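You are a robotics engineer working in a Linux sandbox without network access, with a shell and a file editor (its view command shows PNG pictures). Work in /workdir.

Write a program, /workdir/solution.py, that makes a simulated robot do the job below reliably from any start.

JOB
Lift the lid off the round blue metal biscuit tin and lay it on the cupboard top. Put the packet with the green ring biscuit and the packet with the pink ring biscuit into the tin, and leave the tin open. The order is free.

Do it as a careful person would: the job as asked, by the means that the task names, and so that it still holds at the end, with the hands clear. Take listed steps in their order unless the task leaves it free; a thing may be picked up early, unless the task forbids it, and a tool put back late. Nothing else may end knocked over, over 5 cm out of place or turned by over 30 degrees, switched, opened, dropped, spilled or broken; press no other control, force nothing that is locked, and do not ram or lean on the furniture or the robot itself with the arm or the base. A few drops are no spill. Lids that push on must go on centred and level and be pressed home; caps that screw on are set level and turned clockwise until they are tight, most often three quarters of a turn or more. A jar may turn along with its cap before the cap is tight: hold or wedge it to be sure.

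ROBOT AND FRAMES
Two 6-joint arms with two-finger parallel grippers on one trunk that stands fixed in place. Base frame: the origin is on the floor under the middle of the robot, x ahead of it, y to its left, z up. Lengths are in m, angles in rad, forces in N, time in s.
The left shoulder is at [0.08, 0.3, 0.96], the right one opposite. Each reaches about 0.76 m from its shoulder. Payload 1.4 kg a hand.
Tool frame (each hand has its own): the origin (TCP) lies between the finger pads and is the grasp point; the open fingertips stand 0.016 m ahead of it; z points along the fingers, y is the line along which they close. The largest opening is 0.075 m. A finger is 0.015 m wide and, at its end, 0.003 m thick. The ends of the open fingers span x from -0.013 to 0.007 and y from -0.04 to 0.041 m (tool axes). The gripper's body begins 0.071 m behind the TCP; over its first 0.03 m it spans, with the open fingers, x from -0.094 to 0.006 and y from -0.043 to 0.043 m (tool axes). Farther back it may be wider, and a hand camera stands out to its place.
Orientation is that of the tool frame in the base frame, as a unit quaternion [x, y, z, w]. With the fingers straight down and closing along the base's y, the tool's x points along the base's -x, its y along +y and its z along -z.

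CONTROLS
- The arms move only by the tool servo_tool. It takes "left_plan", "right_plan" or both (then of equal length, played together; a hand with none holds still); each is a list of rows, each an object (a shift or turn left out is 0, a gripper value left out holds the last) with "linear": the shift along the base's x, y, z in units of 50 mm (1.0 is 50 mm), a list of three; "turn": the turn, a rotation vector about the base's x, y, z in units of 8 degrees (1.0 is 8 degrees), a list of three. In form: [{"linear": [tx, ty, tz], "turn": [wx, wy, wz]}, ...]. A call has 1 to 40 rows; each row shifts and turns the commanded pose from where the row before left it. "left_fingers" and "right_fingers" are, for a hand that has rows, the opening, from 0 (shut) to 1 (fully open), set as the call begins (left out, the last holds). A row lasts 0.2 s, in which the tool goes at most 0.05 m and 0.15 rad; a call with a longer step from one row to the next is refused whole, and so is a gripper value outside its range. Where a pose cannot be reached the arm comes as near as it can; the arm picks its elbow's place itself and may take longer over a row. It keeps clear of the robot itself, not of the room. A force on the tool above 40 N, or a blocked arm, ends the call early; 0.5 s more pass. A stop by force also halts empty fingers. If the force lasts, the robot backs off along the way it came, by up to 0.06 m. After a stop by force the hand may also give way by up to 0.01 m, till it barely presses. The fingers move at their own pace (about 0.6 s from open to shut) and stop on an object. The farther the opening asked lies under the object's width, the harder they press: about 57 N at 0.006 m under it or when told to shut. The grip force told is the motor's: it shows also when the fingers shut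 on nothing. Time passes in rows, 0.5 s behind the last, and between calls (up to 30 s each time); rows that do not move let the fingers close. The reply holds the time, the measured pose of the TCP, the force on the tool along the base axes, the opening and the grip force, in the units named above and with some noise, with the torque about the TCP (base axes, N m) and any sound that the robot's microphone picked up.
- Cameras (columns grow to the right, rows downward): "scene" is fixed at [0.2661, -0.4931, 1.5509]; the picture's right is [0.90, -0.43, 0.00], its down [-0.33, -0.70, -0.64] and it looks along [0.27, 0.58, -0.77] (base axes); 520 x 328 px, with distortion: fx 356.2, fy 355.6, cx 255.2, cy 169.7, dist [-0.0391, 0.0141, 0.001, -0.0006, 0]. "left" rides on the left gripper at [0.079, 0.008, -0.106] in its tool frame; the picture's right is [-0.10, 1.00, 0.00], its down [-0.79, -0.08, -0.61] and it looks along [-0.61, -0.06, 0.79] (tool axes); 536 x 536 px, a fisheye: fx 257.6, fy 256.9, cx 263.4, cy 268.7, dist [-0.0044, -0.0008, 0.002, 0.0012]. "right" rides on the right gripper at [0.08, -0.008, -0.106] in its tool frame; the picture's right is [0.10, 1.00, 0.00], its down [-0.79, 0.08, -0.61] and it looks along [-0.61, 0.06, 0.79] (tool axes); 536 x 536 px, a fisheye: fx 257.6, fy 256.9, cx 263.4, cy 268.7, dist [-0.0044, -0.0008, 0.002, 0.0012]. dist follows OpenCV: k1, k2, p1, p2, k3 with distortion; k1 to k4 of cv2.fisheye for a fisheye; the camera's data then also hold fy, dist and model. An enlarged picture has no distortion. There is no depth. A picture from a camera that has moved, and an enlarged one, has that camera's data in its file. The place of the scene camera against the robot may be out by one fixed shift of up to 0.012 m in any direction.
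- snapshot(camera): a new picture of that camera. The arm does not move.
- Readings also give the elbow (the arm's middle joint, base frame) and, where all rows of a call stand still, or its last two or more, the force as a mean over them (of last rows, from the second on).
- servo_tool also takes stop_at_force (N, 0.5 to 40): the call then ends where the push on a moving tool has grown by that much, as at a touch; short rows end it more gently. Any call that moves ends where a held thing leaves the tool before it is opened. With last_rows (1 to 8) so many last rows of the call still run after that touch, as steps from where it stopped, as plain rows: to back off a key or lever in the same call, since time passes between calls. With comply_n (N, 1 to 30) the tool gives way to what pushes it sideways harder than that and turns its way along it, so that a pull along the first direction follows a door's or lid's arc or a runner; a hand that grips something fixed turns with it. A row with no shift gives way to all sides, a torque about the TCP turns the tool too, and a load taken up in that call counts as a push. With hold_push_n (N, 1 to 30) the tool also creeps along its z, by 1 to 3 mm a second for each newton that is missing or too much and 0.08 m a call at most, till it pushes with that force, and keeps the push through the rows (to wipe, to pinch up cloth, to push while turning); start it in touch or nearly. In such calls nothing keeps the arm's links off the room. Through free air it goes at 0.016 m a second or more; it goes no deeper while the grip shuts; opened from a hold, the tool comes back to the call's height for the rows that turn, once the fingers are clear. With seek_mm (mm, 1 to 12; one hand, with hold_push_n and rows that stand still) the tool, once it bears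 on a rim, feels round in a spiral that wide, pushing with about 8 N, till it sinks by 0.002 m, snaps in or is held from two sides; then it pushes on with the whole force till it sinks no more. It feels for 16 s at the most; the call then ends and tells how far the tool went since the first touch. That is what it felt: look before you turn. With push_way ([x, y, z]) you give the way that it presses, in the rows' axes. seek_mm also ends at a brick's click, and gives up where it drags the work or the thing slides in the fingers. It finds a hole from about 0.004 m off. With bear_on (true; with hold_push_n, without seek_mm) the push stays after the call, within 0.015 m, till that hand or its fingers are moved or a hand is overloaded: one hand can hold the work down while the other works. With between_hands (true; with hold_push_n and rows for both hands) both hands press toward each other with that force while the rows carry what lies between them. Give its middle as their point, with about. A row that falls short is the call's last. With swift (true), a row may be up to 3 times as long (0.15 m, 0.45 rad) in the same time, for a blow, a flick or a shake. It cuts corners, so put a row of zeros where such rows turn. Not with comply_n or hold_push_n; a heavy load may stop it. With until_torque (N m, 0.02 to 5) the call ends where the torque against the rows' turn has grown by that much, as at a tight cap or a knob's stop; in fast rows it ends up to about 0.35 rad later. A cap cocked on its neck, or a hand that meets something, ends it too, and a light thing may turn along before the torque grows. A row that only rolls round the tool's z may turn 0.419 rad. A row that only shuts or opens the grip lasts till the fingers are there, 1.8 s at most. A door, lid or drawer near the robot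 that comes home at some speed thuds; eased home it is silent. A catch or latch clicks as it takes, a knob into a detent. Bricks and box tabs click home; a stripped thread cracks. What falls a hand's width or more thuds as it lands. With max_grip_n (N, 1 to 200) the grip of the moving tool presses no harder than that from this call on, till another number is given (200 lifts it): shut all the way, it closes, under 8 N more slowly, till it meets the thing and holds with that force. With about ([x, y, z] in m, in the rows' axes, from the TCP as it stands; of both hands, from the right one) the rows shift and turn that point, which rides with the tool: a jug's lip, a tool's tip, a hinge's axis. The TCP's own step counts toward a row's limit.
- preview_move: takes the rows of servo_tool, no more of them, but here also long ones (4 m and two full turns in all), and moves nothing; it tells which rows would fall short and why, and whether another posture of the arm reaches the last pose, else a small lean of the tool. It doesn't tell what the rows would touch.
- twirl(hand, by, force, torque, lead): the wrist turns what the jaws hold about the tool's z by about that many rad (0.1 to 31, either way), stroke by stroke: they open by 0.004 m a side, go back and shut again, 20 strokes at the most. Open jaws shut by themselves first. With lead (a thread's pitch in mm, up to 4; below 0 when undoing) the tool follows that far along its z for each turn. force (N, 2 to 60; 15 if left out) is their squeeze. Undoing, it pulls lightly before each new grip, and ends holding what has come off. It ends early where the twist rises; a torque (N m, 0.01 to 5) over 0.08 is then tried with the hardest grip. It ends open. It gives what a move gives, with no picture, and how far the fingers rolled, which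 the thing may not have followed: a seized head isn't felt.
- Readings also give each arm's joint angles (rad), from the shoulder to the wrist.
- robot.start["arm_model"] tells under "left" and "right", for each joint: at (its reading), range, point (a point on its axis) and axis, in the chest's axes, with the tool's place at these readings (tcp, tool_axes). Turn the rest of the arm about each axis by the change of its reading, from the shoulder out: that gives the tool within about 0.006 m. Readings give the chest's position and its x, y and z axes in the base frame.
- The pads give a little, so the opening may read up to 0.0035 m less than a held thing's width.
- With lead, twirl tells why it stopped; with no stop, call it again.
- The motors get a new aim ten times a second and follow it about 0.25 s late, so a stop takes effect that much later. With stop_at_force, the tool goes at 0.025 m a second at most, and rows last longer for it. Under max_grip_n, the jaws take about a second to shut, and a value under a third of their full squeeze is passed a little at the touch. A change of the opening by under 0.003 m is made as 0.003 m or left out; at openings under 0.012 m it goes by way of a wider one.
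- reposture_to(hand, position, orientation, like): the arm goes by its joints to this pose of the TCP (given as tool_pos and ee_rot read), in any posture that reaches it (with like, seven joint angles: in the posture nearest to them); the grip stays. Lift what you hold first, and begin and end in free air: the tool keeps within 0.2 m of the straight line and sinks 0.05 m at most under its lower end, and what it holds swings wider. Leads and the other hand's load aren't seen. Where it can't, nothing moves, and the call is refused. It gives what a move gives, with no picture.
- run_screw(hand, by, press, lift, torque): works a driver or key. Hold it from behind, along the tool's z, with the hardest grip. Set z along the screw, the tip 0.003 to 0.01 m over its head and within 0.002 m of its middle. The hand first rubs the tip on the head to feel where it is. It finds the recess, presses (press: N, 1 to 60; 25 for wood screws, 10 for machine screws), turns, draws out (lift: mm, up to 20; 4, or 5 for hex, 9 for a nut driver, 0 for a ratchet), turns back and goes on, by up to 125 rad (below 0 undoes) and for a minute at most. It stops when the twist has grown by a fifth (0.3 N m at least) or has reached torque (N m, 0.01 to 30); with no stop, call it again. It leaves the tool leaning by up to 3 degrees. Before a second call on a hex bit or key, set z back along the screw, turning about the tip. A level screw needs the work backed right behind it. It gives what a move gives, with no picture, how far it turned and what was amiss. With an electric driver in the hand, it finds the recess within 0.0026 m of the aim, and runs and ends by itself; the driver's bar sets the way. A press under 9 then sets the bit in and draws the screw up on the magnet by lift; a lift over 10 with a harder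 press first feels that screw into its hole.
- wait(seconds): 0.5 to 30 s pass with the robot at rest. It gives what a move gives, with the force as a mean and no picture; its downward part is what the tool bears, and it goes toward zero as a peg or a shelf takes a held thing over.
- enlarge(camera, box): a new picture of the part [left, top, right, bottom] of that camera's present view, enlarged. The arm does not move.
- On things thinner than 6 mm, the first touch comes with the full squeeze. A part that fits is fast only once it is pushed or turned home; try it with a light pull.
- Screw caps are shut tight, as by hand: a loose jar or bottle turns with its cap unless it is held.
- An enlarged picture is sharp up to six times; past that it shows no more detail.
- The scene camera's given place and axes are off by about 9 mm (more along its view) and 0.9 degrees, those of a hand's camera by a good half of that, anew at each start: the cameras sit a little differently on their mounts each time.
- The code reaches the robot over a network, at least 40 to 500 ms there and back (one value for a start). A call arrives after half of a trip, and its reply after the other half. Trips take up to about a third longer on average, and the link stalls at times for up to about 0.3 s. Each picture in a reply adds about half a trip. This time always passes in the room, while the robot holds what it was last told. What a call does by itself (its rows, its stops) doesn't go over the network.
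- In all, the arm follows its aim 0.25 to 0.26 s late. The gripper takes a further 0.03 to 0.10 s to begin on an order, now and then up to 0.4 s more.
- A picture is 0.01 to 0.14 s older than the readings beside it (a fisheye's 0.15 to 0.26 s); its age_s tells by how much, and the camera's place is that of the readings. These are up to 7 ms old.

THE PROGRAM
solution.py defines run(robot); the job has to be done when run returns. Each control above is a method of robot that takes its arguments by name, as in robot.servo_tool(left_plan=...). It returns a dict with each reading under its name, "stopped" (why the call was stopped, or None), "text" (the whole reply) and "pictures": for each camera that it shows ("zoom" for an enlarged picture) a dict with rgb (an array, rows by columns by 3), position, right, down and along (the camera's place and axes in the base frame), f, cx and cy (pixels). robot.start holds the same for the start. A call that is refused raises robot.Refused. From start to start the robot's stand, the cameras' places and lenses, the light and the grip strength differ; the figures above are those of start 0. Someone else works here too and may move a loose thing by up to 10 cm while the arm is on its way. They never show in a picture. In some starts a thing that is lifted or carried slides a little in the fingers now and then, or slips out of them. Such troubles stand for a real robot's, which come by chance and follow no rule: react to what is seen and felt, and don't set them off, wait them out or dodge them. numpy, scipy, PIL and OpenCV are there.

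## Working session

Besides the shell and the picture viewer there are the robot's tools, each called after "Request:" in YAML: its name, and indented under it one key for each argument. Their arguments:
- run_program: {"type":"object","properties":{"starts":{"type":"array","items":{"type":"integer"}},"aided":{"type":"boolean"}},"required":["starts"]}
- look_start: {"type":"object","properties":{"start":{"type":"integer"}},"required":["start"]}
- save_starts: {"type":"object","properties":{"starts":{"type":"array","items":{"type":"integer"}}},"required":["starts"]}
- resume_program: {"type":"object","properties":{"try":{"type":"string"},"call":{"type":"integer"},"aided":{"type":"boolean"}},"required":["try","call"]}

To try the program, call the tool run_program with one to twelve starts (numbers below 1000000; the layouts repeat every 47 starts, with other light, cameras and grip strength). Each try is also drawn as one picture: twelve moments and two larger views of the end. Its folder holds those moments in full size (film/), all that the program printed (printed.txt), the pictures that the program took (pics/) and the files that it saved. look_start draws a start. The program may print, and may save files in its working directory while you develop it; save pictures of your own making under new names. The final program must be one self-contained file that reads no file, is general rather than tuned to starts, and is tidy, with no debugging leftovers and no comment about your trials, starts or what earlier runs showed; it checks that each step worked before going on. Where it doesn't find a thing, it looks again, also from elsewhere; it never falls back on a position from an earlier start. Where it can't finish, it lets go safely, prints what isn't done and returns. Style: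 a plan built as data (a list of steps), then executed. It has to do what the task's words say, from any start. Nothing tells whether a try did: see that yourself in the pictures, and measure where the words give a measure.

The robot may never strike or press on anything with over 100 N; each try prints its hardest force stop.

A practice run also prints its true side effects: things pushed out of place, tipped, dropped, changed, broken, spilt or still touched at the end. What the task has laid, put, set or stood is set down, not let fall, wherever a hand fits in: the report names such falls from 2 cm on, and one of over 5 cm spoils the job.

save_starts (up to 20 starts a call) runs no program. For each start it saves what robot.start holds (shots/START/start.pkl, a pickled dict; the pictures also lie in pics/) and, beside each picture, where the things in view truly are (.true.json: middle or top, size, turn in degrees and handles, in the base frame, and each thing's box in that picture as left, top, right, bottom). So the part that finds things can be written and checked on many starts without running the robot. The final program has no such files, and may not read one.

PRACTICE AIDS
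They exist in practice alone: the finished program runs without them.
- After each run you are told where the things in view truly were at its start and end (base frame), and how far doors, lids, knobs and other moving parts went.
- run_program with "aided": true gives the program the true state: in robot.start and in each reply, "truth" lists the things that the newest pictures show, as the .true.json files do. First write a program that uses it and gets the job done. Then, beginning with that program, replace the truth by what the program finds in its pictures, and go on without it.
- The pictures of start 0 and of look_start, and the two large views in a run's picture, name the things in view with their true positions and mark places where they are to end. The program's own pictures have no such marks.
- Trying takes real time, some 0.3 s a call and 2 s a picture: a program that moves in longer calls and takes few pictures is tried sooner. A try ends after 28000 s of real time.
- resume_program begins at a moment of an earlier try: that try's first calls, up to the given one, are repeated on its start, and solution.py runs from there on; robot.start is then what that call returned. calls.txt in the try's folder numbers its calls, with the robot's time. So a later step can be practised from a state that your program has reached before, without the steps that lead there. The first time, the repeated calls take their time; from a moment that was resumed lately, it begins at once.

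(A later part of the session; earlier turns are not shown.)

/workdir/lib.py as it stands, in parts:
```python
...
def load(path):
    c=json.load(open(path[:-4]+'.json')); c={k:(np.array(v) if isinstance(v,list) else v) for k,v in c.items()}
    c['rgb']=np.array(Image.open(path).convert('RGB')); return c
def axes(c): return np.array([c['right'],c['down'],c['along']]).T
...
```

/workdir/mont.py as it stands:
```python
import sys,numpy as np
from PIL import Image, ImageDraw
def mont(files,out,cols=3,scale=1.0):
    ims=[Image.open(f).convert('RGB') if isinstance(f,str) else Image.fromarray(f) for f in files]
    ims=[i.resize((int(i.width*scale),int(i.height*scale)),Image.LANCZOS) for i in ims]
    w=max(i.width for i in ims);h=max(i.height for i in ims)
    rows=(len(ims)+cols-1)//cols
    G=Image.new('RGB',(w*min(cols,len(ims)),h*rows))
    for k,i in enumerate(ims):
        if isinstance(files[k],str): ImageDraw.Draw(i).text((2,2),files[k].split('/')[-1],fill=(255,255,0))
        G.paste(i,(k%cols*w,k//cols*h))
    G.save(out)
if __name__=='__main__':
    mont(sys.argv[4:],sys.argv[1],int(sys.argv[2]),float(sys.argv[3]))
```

View /tmp/m.png

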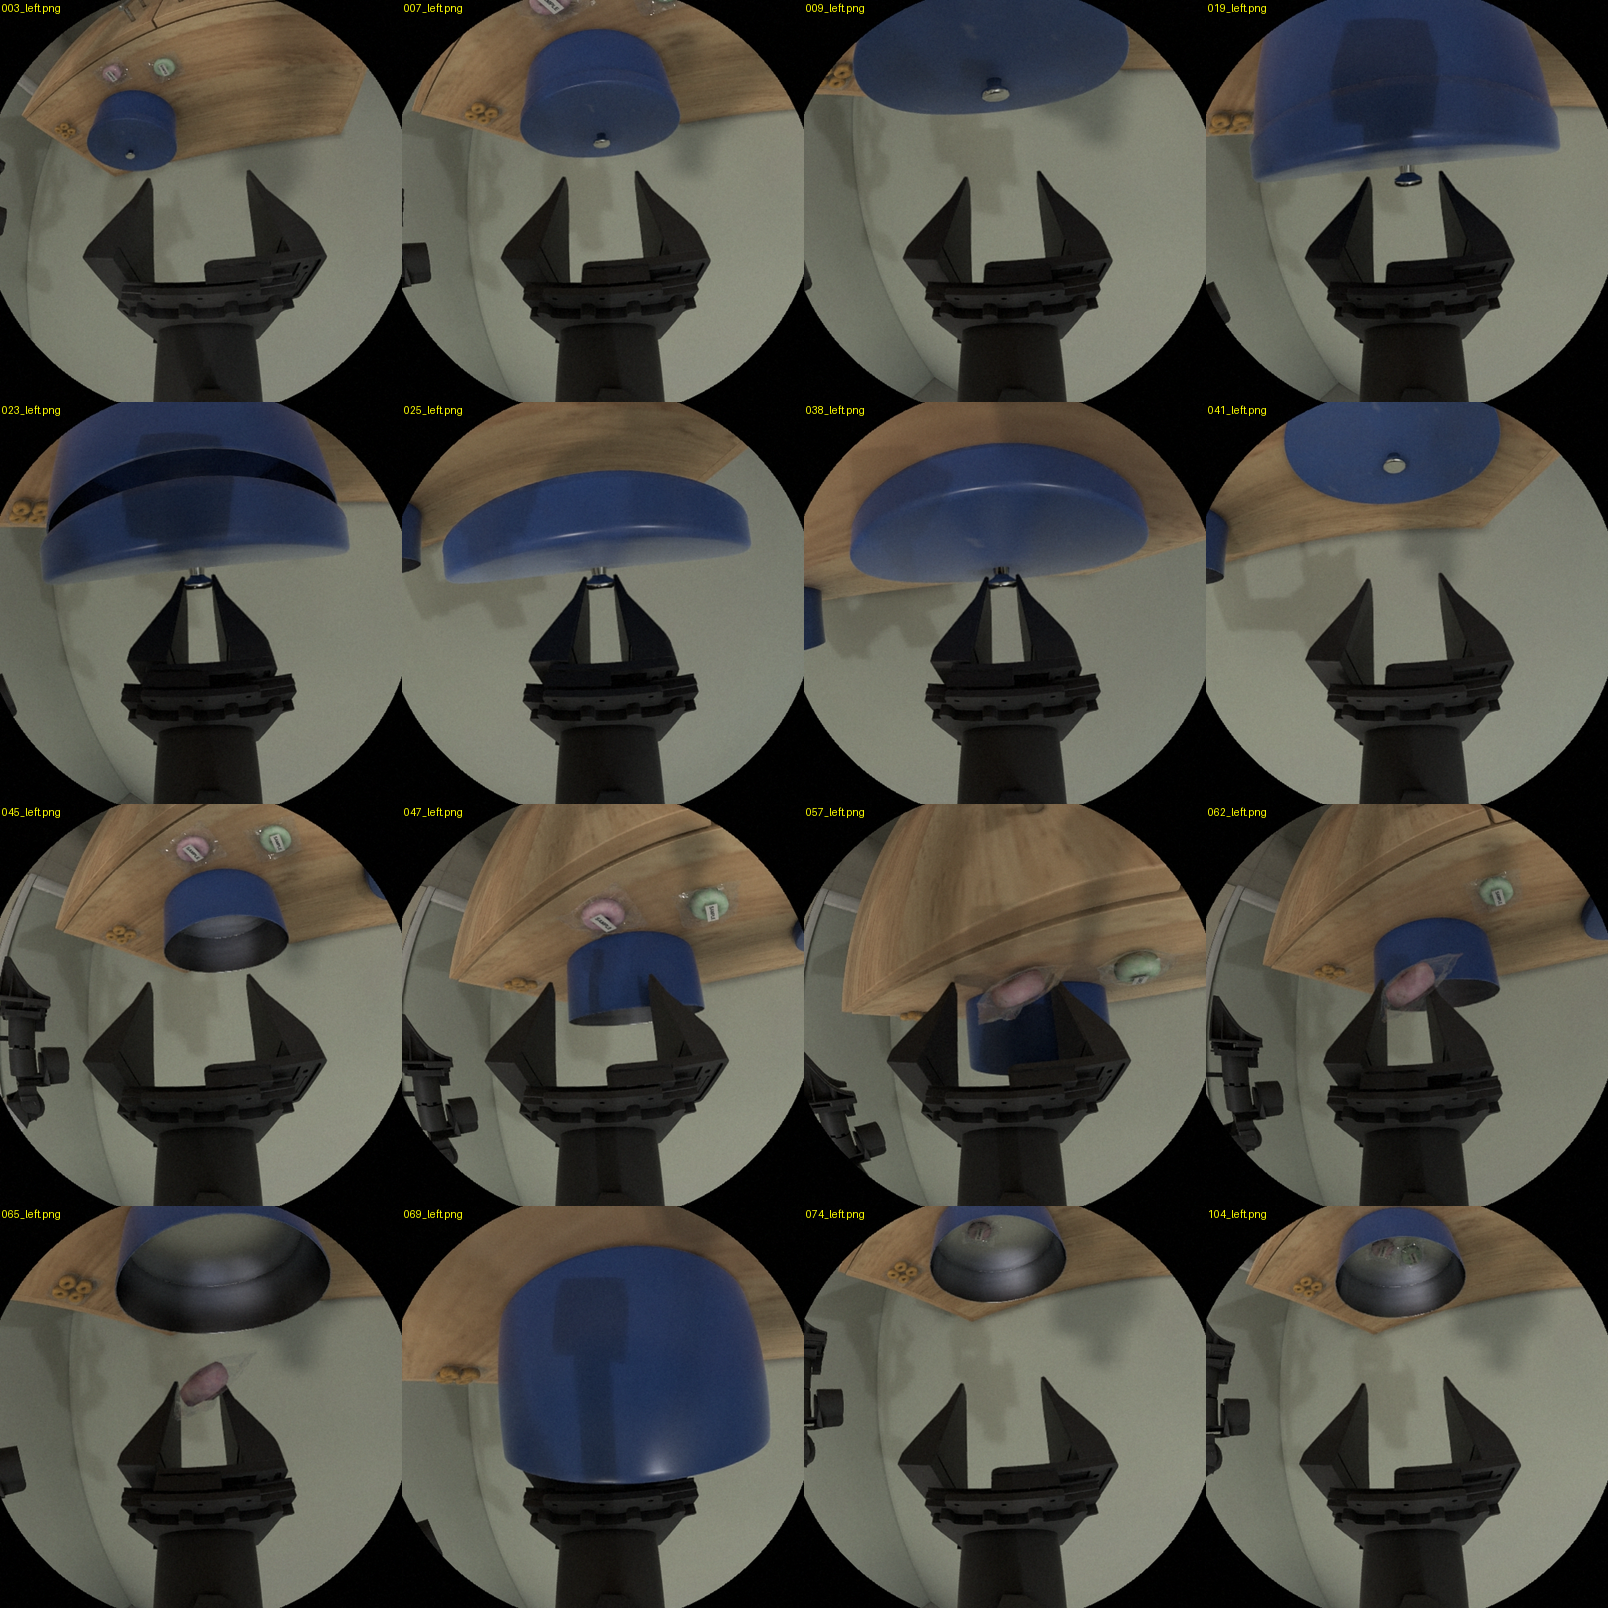

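```bash
cd /workdir && cat > data.py <<'E'
import pickle,glob,numpy as np
def runs(pat='runs/012_*'):
    for d in sorted(glob.glob(pat),key=lambda s:(s.split('_')[0],int(s.split('start')[1]))):
        yield d,pickle.load(open(d+'/log.pkl','rb'))
E
python3 - <<'E'
from data import *
from mont import mont
import cv2
ims=[]
for d,log in runs():
    h,r,s=log[0]; c=r['pictures'][h]
    print(d,len(log),[l[0][0] for l in log].count('r'),{k:np.round(v,4) for k,v in c.items() if k in('f','fy','cx','cy','dist','age_s')})
    ims.append(c['rgb'][:330])
print(c.keys(), r.keys())
print(r['truth'])
mont(ims,'/tmp/m.png',3,1.0)
E
```

```text
runs/012_start0 27 16 {'f': np.float64(257.6), 'cx': np.float64(263.4), 'cy': np.float64(268.7), 'fy': np.float64(256.9), 'dist': array([-0.0044, -0.0008,  0.002 ,  0.0012]), 'age_s': np.float64(0.23)}
runs/012_start1 27 0 {'f': np.float64(257.6), 'cx': np.float64(263.4), 'cy': np.float64(268.7), 'fy': np.float64(256.9), 'dist': array([-0.0044, -0.0008,  0.002 ,  0.0012]), 'age_s': np.float64(0.238)}
runs/012_start2 27 0 {'f': np.float64(257.6), 'cx': np.float64(263.4), 'cy': np.float64(268.7), 'fy': np.float64(256.9), 'dist': array([-0.0044, -0.0008,  0.002 ,  0.0012]), 'age_s': np.float64(0.211)}
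runs/012_start3 27 0 {'f': np.float64(257.6), 'cx': np.float64(263.4), 'cy': np.float64(268.7), 'fy': np.float64(256.9), 'dist': array([-0.0044, -0.0008,  0.002 ,  0.0012]), 'age_s': np.float64(0.208)}
runs/012_start4 27 0 {'f': np.float64(257.6), 'cx': np.float64(263.4), 'cy': np.float64(268.7), 'fy': np.float64(256.9), 'dist': array([-0.0044, -0.0008,  0.002 ,  0.0012]), 'age_s': np.float64(0.205)}
runs/012_start5 27 0 {'f': np.float64(257.6), 'cx': np.float64(263.4), 'cy': np.float64(268.7), 'fy': np.float64(256.9), 'dist': array([-0.0044, -0.0008,  0.002 ,  0.0012]), 'age_s': np.float64(0.211)}
runs/012_start7 27 0 {'f': np.float64(257.6), 'cx': np.float64(263.4), 'cy': np.float64(268.7), 'fy': np.float64(256.9), 'dist': array([-0.0044, -0.0008,  0.002 ,  0.0012]), 'age_s': np.float64(0.223)}
runs/012_start8 24 0 {'f': np.float64(257.6), 'cx': np.float64(263.4), 'cy': np.float64(268.7), 'fy': np.float64(256.9), 'dist': array([-0.0044, -0.0008,  0.002 ,  0.0012]), 'age_s': np.float64(0.207)}
runs/012_start9 27 0 {'f': np.float64(257.6), 'cx': np.float64(263.4), 'cy': np.float64(268.7), 'fy': np.float64(256.9), 'dist': array([-0.0044, -0.0008,  0.002 ,  0.0012]), 'age_s': np.float64(0.188)}
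runs/012_start11 27 0 {'f': np.float64(257.6), 'cx': np.float64(263.4), 'cy': np.float64(268.7), 'fy': np.float64(256.9), 'dist': array([-0.0044, -0.0008,  0.002 ,  0.0012]), 'age_s': np.float64(0.175)}
runs/012_start14 27 0 {'f': np.float64(257.6), 'cx': np.float64(263.4), 'cy': np.float64(268.7), 'fy': np.float64(256.9), 'dist': array([-0.0044, -0.0008,  0.002 ,  0.0012]), 'age_s': np.float64(0.239)}
runs/012_start16 27 0 {'f': np.float64(257.6), 'cx': np.float64(263.4), 'cy': np.float64(268.7), 'fy': np.float64(256.9), 'dist': array([-0.0044, -0.0008,  0.002 ,  0.0012]), 'age_s': np.float64(0.195)}
dict_keys(['position', 'right', 'down', 'along', 'f', 'cx', 'cy', 'fy', 'dist', 'model', 'age_s', 'rgb']) dict_keys(['stopped', 'text', 'taken', 'truth', 'pictures'])
[{'name': 'biscuit tin', 'centre': [0.68, 0.05, 0.842], 'size': [0.196, 0.196, 0.085], 'yaw': 0.0, 'tilt': 0, 'foot_top_z': [0.8, 0.885]}, {'name': 'sample packet', 'centre': [0.57, 0.18, 0.809], 'size': [0.058, 0.06, 0.017], 'yaw': 0.0, 'tilt': 0, 'foot_top_z': [0.8, 0.817]}, {'name': 'sample packet', 'centre': [0.535, 0.09, 0.809], 'size': [0.058, 0.061, 0.017], 'yaw': 0.0, 'tilt': 0, 'foot_top_z': [0.8, 0.817]}, {'name': 'lid', 'centre': [0.68, 0.05, 0.888], 'size': [0.202, 0.202, 0.034], 'yaw': 0.0, 'tilt': 0, 'foot_top_z': [0.871, 0.905], 'handles': [[0.68, 0.05, 0.9]]}, {'name': 'four-ring packet', 'centre': [0.6, -0.13, 0.807], 'size': [0.067, 0.072, 0.014], 'yaw': 0.0, 'tilt': 0, 'foot_top_z': [0.8, 0.813]}]
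```

View /tmp/m.png

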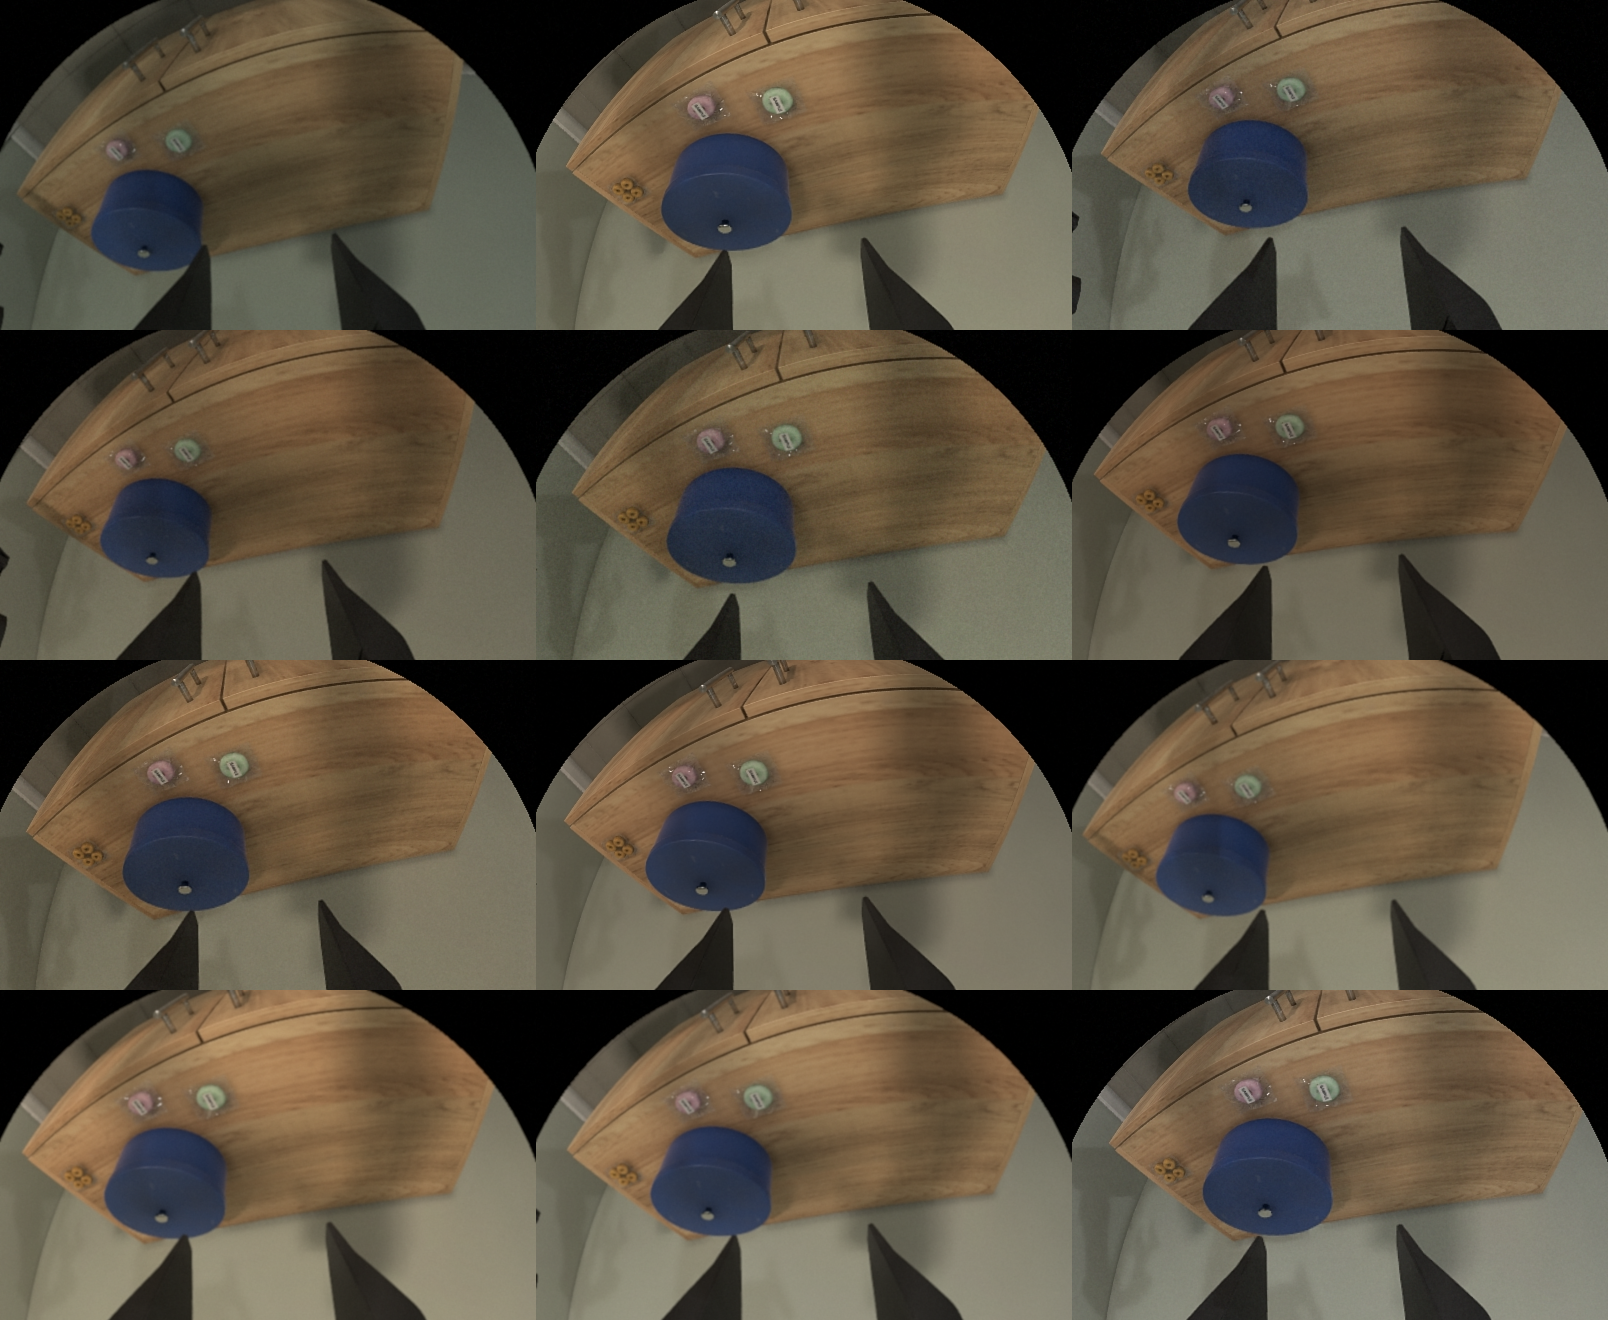

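```bash
cd /workdir && python3 - <<'E'
from data import *
from mont import mont
import cv2
ims=[]
R=list(runs())
def feat(rgb):
    f=np.log(cv2.GaussianBlur(rgb.astype(np.float32),(0,0),1.0)+8)
    return f[...,0]-f[...,1], f[...,2]-f[...,1]
for d,log in R[:1]+R[5:6]:
  for i in (0,2,10,11,14,15,17,25):
    h,r,s=log[i]; c=r['pictures'][h]
    a,b=feat(c['rgb'])
    ims.append(c['rgb'][:330])
    ims.append(cv2.applyColorMap(np.clip(128+a*300,0,255).astype(np.uint8),cv2.COLORMAP_TURBO)[:330,:,::-1].copy())
    ims.append(cv2.applyColorMap(np.clip(128+b*300,0,255).astype(np.uint8),cv2.COLORMAP_TURBO)[:330,:,::-1].copy())
mont(ims,'/tmp/m.png',6,0.6)
E
```

```text
(no output)
```

View /tmp/m.png

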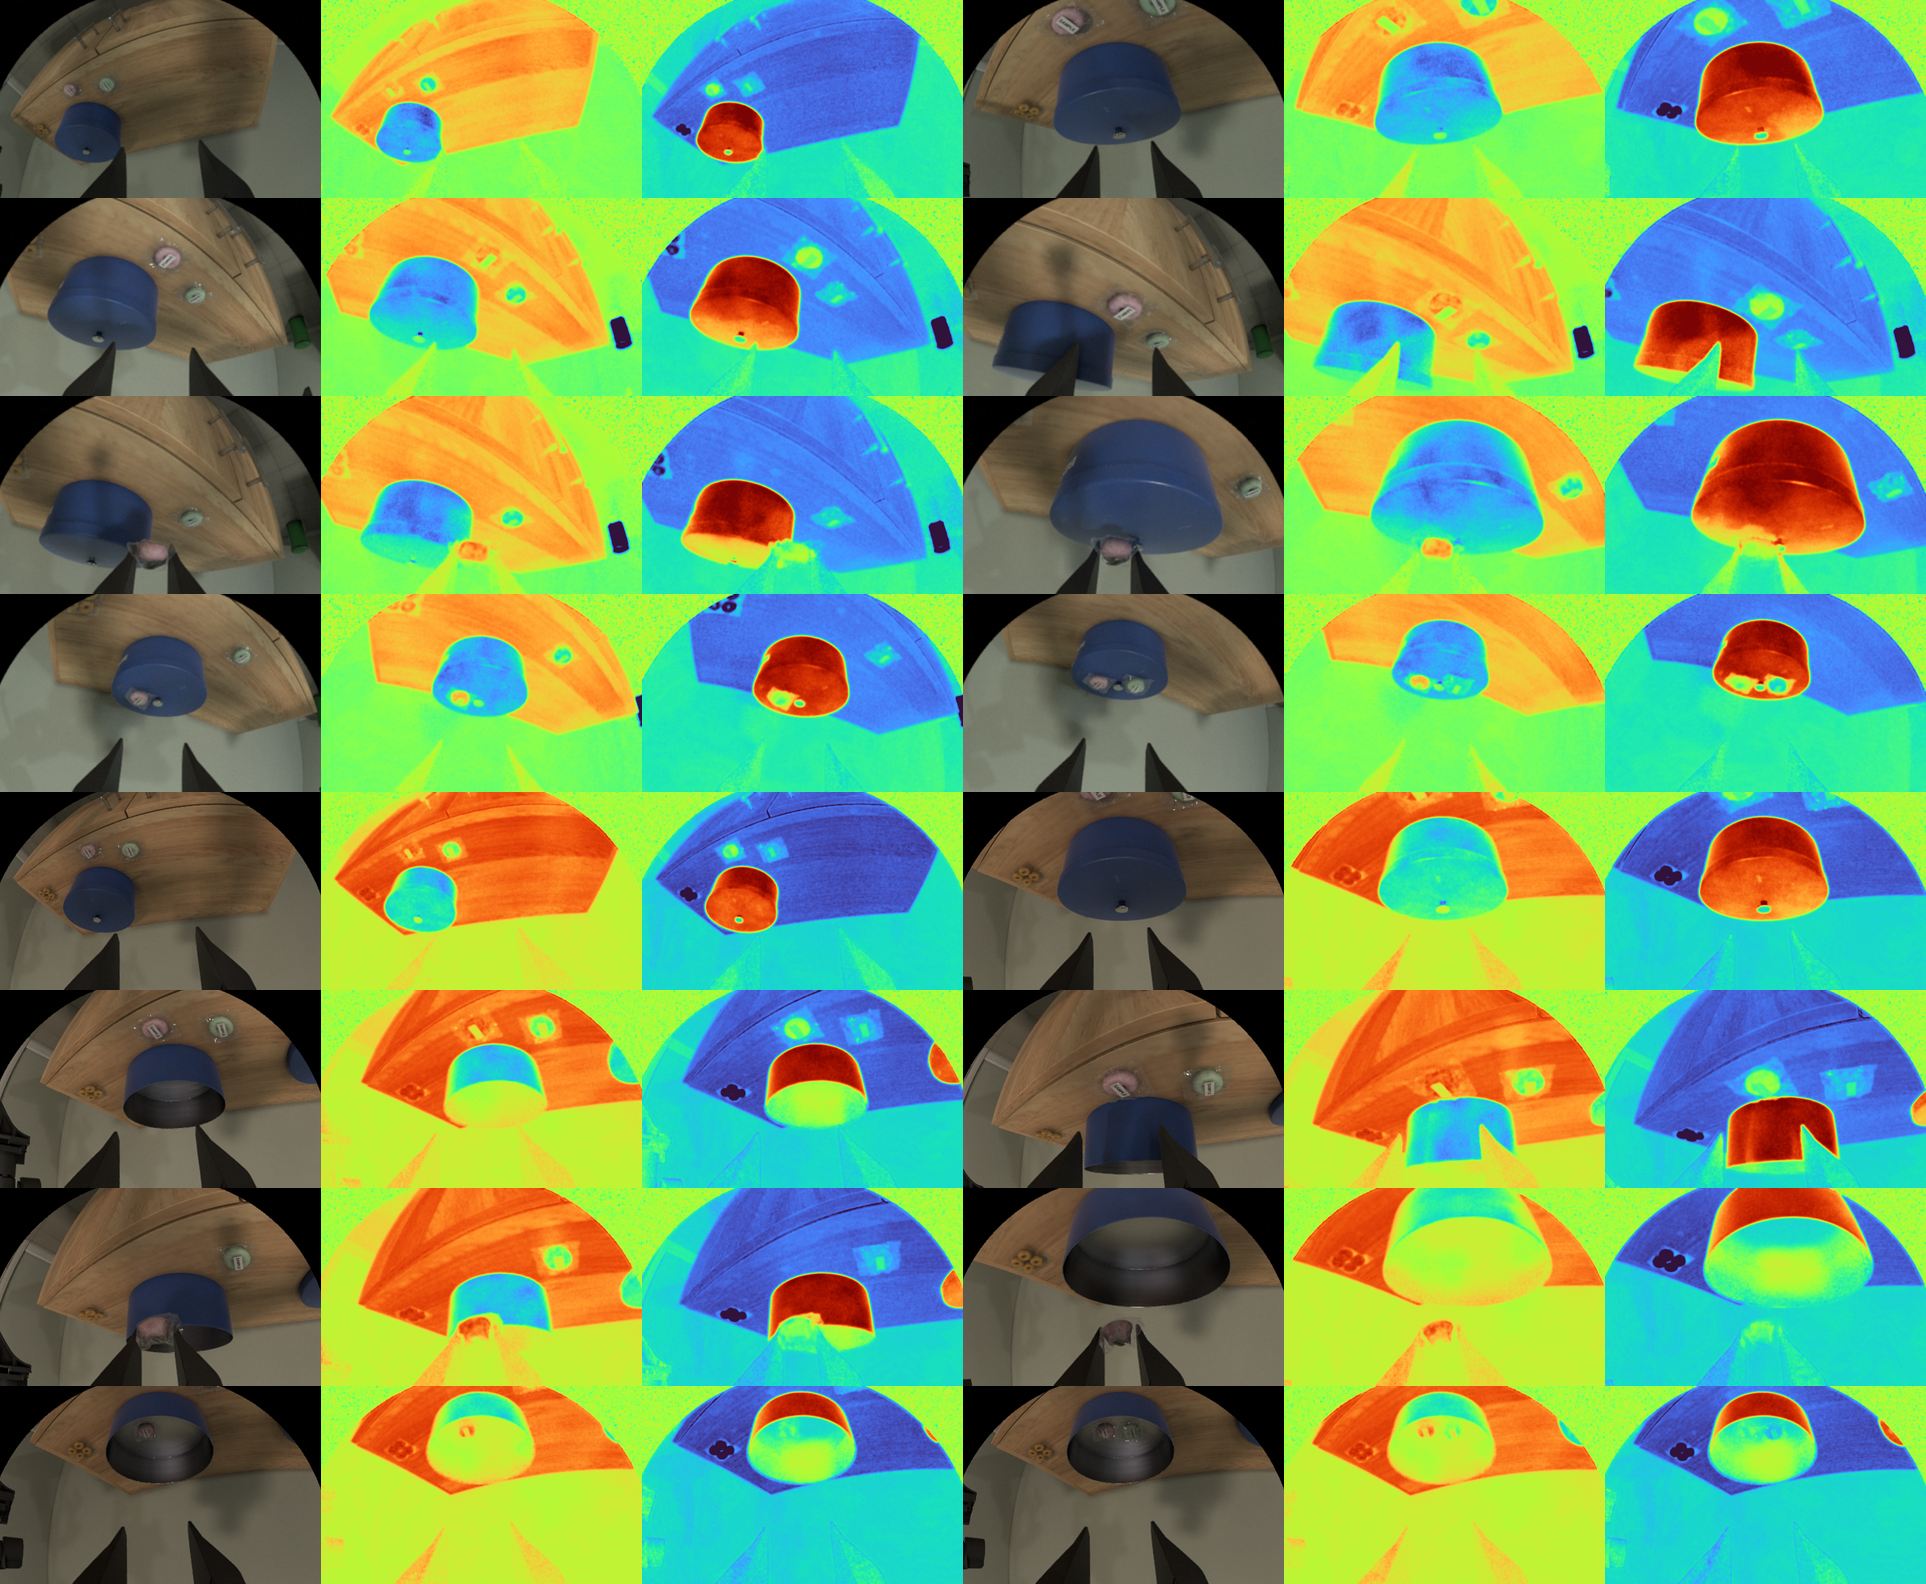

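```bash
cd /workdir && python3 - <<'E'
from data import *
from lib import *
np.set_printoptions(precision=4,suppress=True,linewidth=200)
st=pickle.load(open('shots/0/start.pkl','rb'))
for k,v in st['arm_model']['left'].items(): print(k,np.array(v).tolist())
print(st.keys())
for d,log in runs():
    h,r,s=log[0]; c=r['pictures'][h]
    R=Rot.from_quat(s[h+'_ee_rot']).as_matrix(); p=np.array(s[h+'_tool_pos'])
    f=np.log(cv2.GaussianBlur(c['rgb'].astype(np.float32),(0,0),1.0)+4); a=f[...,0]-f[...,1]; b=f[...,2]-f[...,1]
    def m(y,x): return np.array([np.median(a[y,x]),np.median(b[y,x]),np.median(c['rgb'][y,x,1])/100])
    w=m(slice(90,190),slice(270,420))
    print(d[-7:],(np.array(c['position'])-p)@R,'wood',w.round(2),'wall',(m(slice(250,300),slice(430,500))-w*[1,1,0]).round(2),'grip',(m(slice(460,520),slice(230,320))-w*[1,1,0]).round(2))
print(r['text'],r['taken'])
print(s['text'])
E
```

```text
at [0.00524, 0.46496, 0.0, 1.62595, 1.04266, 1.56469, -0.00541]
range [[-2.58309, 3.01942], [-1.53589, 2.05949], [0.0, 0.0], [0.03491, 3.05433], [-1.53589, 1.53589], [0.03491, 3.10669], [-2.05949, 2.05949]]
point [[0.06, 0.3, -0.0409], [0.08, 0.2999, 0.0], [0.08, 0.2999, 0.0], [0.1984, 0.2992, 0.236], [0.4408, 0.298, 0.1662], [0.4809, 0.2978, 0.0926], [0.4417, 0.2978, 0.0569]]
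axis [[0.0, 0.0, -1.0], [0.0053, 1.0, 0.0], [0.0, 0.0, 0.0], [0.0053, 1.0, 0.0], [0.0053, 1.0, 0.0], [1.0, -0.0053, 0.0079], [-0.0078, 0.0062, 1.0]]
slides [False, False, False, False, False, False, False]
tcp [0.3987, 0.2974, -0.0744]
tool_axes [[-0.9999, 0.0107, -0.0079], [0.0108, 0.9999, -0.0061], [0.0078, -0.0062, -1.0]]
dict_keys(['stopped', 'text', 'time_s', 'left_tool_pos', 'left_ee_rot', 'left_ft_force', 'left_ft_torque', 'left_grip_width', 'left_grasp_force', 'left_joint angles', 'left_elbow', 'right_tool_pos', 'right_ee_rot', 'right_ft_force', 'right_ft_torque', 'right_grip_width', 'right_grasp_force', 'right_joint angles', 'right_elbow', 'chest position', 'chest axes', 'pictures', 'arm_model'])
_start0 [ 0.0802  0.008  -0.1062] wood [ 0.15 -0.35  0.68] wall [-0.2   0.21  1.05] grip [-0.18  0.26  0.25]
_start1 [ 0.0804  0.0076 -0.1058] wood [ 0.21 -0.36  0.91] wall [-0.19  0.2   1.34] grip [-0.19  0.27  0.33]
_start2 [ 0.0811  0.0073 -0.1058] wood [ 0.18 -0.32  0.87] wall [-0.19  0.2   1.25] grip [-0.17  0.27  0.28]
_start3 [ 0.0802  0.0077 -0.106 ] wood [ 0.23 -0.38  0.75] wall [-0.2   0.21  1.08] grip [-0.19  0.27  0.24]
_start4 [ 0.0798  0.0088 -0.1049] wood [ 0.2  -0.37  0.82] wall [-0.19  0.2   1.22] grip [-0.19  0.28  0.3 ]
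_start5 [ 0.0801  0.0071 -0.1055] wood [ 0.24 -0.38  0.7 ] wall [-0.19  0.21  1.06] grip [-0.19  0.27  0.25]
_start7 [ 0.0791  0.0071 -0.1056] wood [ 0.24 -0.38  0.85] wall [-0.19  0.2   1.19] grip [-0.18  0.27  0.26]
_start8 [ 0.0791  0.0082 -0.1055] wood [ 0.24 -0.36  0.83] wall [-0.19  0.21  1.19] grip [-0.19  0.27  0.29]
_start9 [ 0.0799  0.0075 -0.1061] wood [ 0.22 -0.36  0.91] wall [-0.2   0.21  1.38] grip [-0.19  0.29  0.34]
start11 [ 0.0797  0.0076 -0.1058] wood [ 0.24 -0.37  0.99] wall [-0.19  0.2   1.41] grip [-0.19  0.27  0.35]
start14 [ 0.0792  0.0079 -0.106 ] wood [ 0.22 -0.34  0.92] wall [-0.19  0.21  1.36] grip [-0.18  0.27  0.37]
start16 [ 0.0801  0.007  -0.1057] wood [ 0.19 -0.29  0.93] wall [-0.19  0.2   1.37] grip [-0.19  0.28  0.37]
taken 
time_s: 3.6
left_tool_pos: [0.5293, 0.1977, 1.0582]
left_ee_rot: [0.106, 0.961, -0.029, 0.253]
left_ft_force: [-6.3, 1.9, -4.6]
left_ft_torque: [-0.02, -0.11, -0.03]
left_grip_width: 0.075
left_grasp_force: 0.1
left_joint angles: [0.213, 0.635, 0.0, 0.696, 1.297, 1.567, -0.005]
left_elbow: [0.233, 0.2632, 1.1729]
right_tool_pos: [0.3972, -0.3006, 0.8844]
right_ee_rot: [0.0, 1.0, 0.004, 0.0]
right_ft_force: [-0.5, 0.1, 0.2]
right_ft_torque: [-0.02, -0.01, 0.03]
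right_grip_width: 0.075
right_grasp_force: 0.1
right_joint angles: [-0.005, 0.468, 0.0, 1.628, 1.045, 1.564, -0.003]
right_elbow: [0.1991, -0.301, 1.1959]
left joints allow a turn about the tool's z of: [2.094, -2.094]
chest position: [0.0, 0.0002, 0.96]
chest axes: [[1.0, 0.0, 0.0], [0.0, 1.0, 0.0], [0.0, 0.0, 1.0]]
```

```bash
cd /workdir && cat > t_tips.py <<'E'
from data import *
from lib import *
from mont import mont
np.set_printoptions(precision=4,suppress=True,linewidth=200)
ims=[]
for d,log in runs():
    out=[]
    for h,r,s in log:
        if h=='zoom': continue
        c=r['pictures'][h]
        g=np.log(c['rgb'][460:520,230:320].reshape(-1,3).mean(0)+4)
        out.append('%s%.2f,%.2f,%d'%(h[0],g[0]-g[1],g[2]-g[1],np.exp(g[1])))
    if d[-1] in '05': print(d,' '.join(out))
    for i in (2,):
        h,r,s=log[i]; c=r['pictures'][h]
        ims.append(cv2.resize(np.clip(c['rgb'][210:300,180:360]*1.8,0,255).astype(np.uint8),None,fx=3,fy=3,interpolation=cv2.INTER_NEAREST))
mont(ims,'/tmp/m.png',3,1)
for n in (0,1,2,3):
    st=pickle.load(open(f'shots/{n}/start.pkl','rb'))
    for h in('left','right'):
        c=st['pictures'][h];R=Rot.from_quat(st[h+'_ee_rot']).as_matrix(); p=np.array(st[h+'_tool_pos'])
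        print(n,h,(np.array(c['position'])-p)@R,(R.T@axes(c)).T.ravel())
E
python3 t_tips.py
```

```text
runs/012_start0 l-0.03,-0.08,28 l0.01,-0.17,20 l0.04,-0.18,18 l0.03,-0.10,17 l0.04,-0.17,17 l0.04,-0.19,18 l0.05,-0.17,22 l0.01,-0.13,23 r-0.04,-0.08,45 r-0.03,-0.08,45 r-0.03,-0.09,41 r-0.03,-0.08,45 r-0.03,-0.08,42 r-0.02,-0.10,41 r-0.01,-0.12,35 r-0.03,-0.07,46 r-0.03,-0.11,34 r-0.03,-0.11,34 r-0.02,-0.10,39 r-0.02,-0.10,41 r-0.03,-0.11,38 r-0.01,-0.12,37 r0.01,-0.13,32 r-0.03,-0.09,40
runs/012_start5 l0.06,-0.11,28 l0.10,-0.18,23 l0.14,-0.21,22 l0.16,-0.20,19 l0.13,-0.20,21 l0.10,-0.15,19 l0.13,-0.17,21 l0.10,-0.16,22 l0.08,-0.18,23 l0.08,-0.15,25 l0.08,-0.15,27 l0.09,-0.16,25 l0.08,-0.16,23 l0.12,-0.22,21 l0.12,-0.21,20 l0.10,-0.18,19 l0.08,-0.15,22 l0.08,-0.16,23 l0.09,-0.16,26 l0.09,-0.16,26 l0.08,-0.15,24 l0.11,-0.19,24 l0.11,-0.18,24 l0.09,-0.17,22
0 left [ 0.0801  0.0082 -0.1056] [-0.0991  0.995  -0.003  -0.7866 -0.0802 -0.6122 -0.6094 -0.0583  0.7907]
0 right [ 0.0792 -0.008  -0.1057] [ 0.097   0.9953 -0.0004 -0.7872  0.0765 -0.612  -0.6089  0.0596  0.7909]
1 left [ 0.0804  0.0079 -0.1054] [-0.0985  0.9951 -0.0019 -0.7872 -0.0792 -0.6115 -0.6087 -0.0588  0.7912]
1 right [ 0.0788 -0.0082 -0.1055] [ 0.0966  0.9953 -0.0017 -0.7873  0.0754 -0.612  -0.609   0.0604  0.7909]
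2 left [ 0.0827  0.0077 -0.1037] [-0.0968  0.9953 -0.0004 -0.7871 -0.0767 -0.6121 -0.6093 -0.0589  0.7908]
2 right [ 0.079  -0.0076 -0.1054] [ 0.099   0.9951  0.0011 -0.7881  0.0791 -0.6105 -0.6076  0.0594  0.792 ]
3 left [ 0.0801  0.0083 -0.1054] [-0.0975  0.9952  0.001  -0.7877 -0.0765 -0.6113 -0.6083 -0.0605  0.7914]
3 right [ 0.0794 -0.0083 -0.1053] [ 0.0985  0.9951 -0.0001 -0.7882  0.078  -0.6105 -0.6076  0.0603  0.792 ]
```

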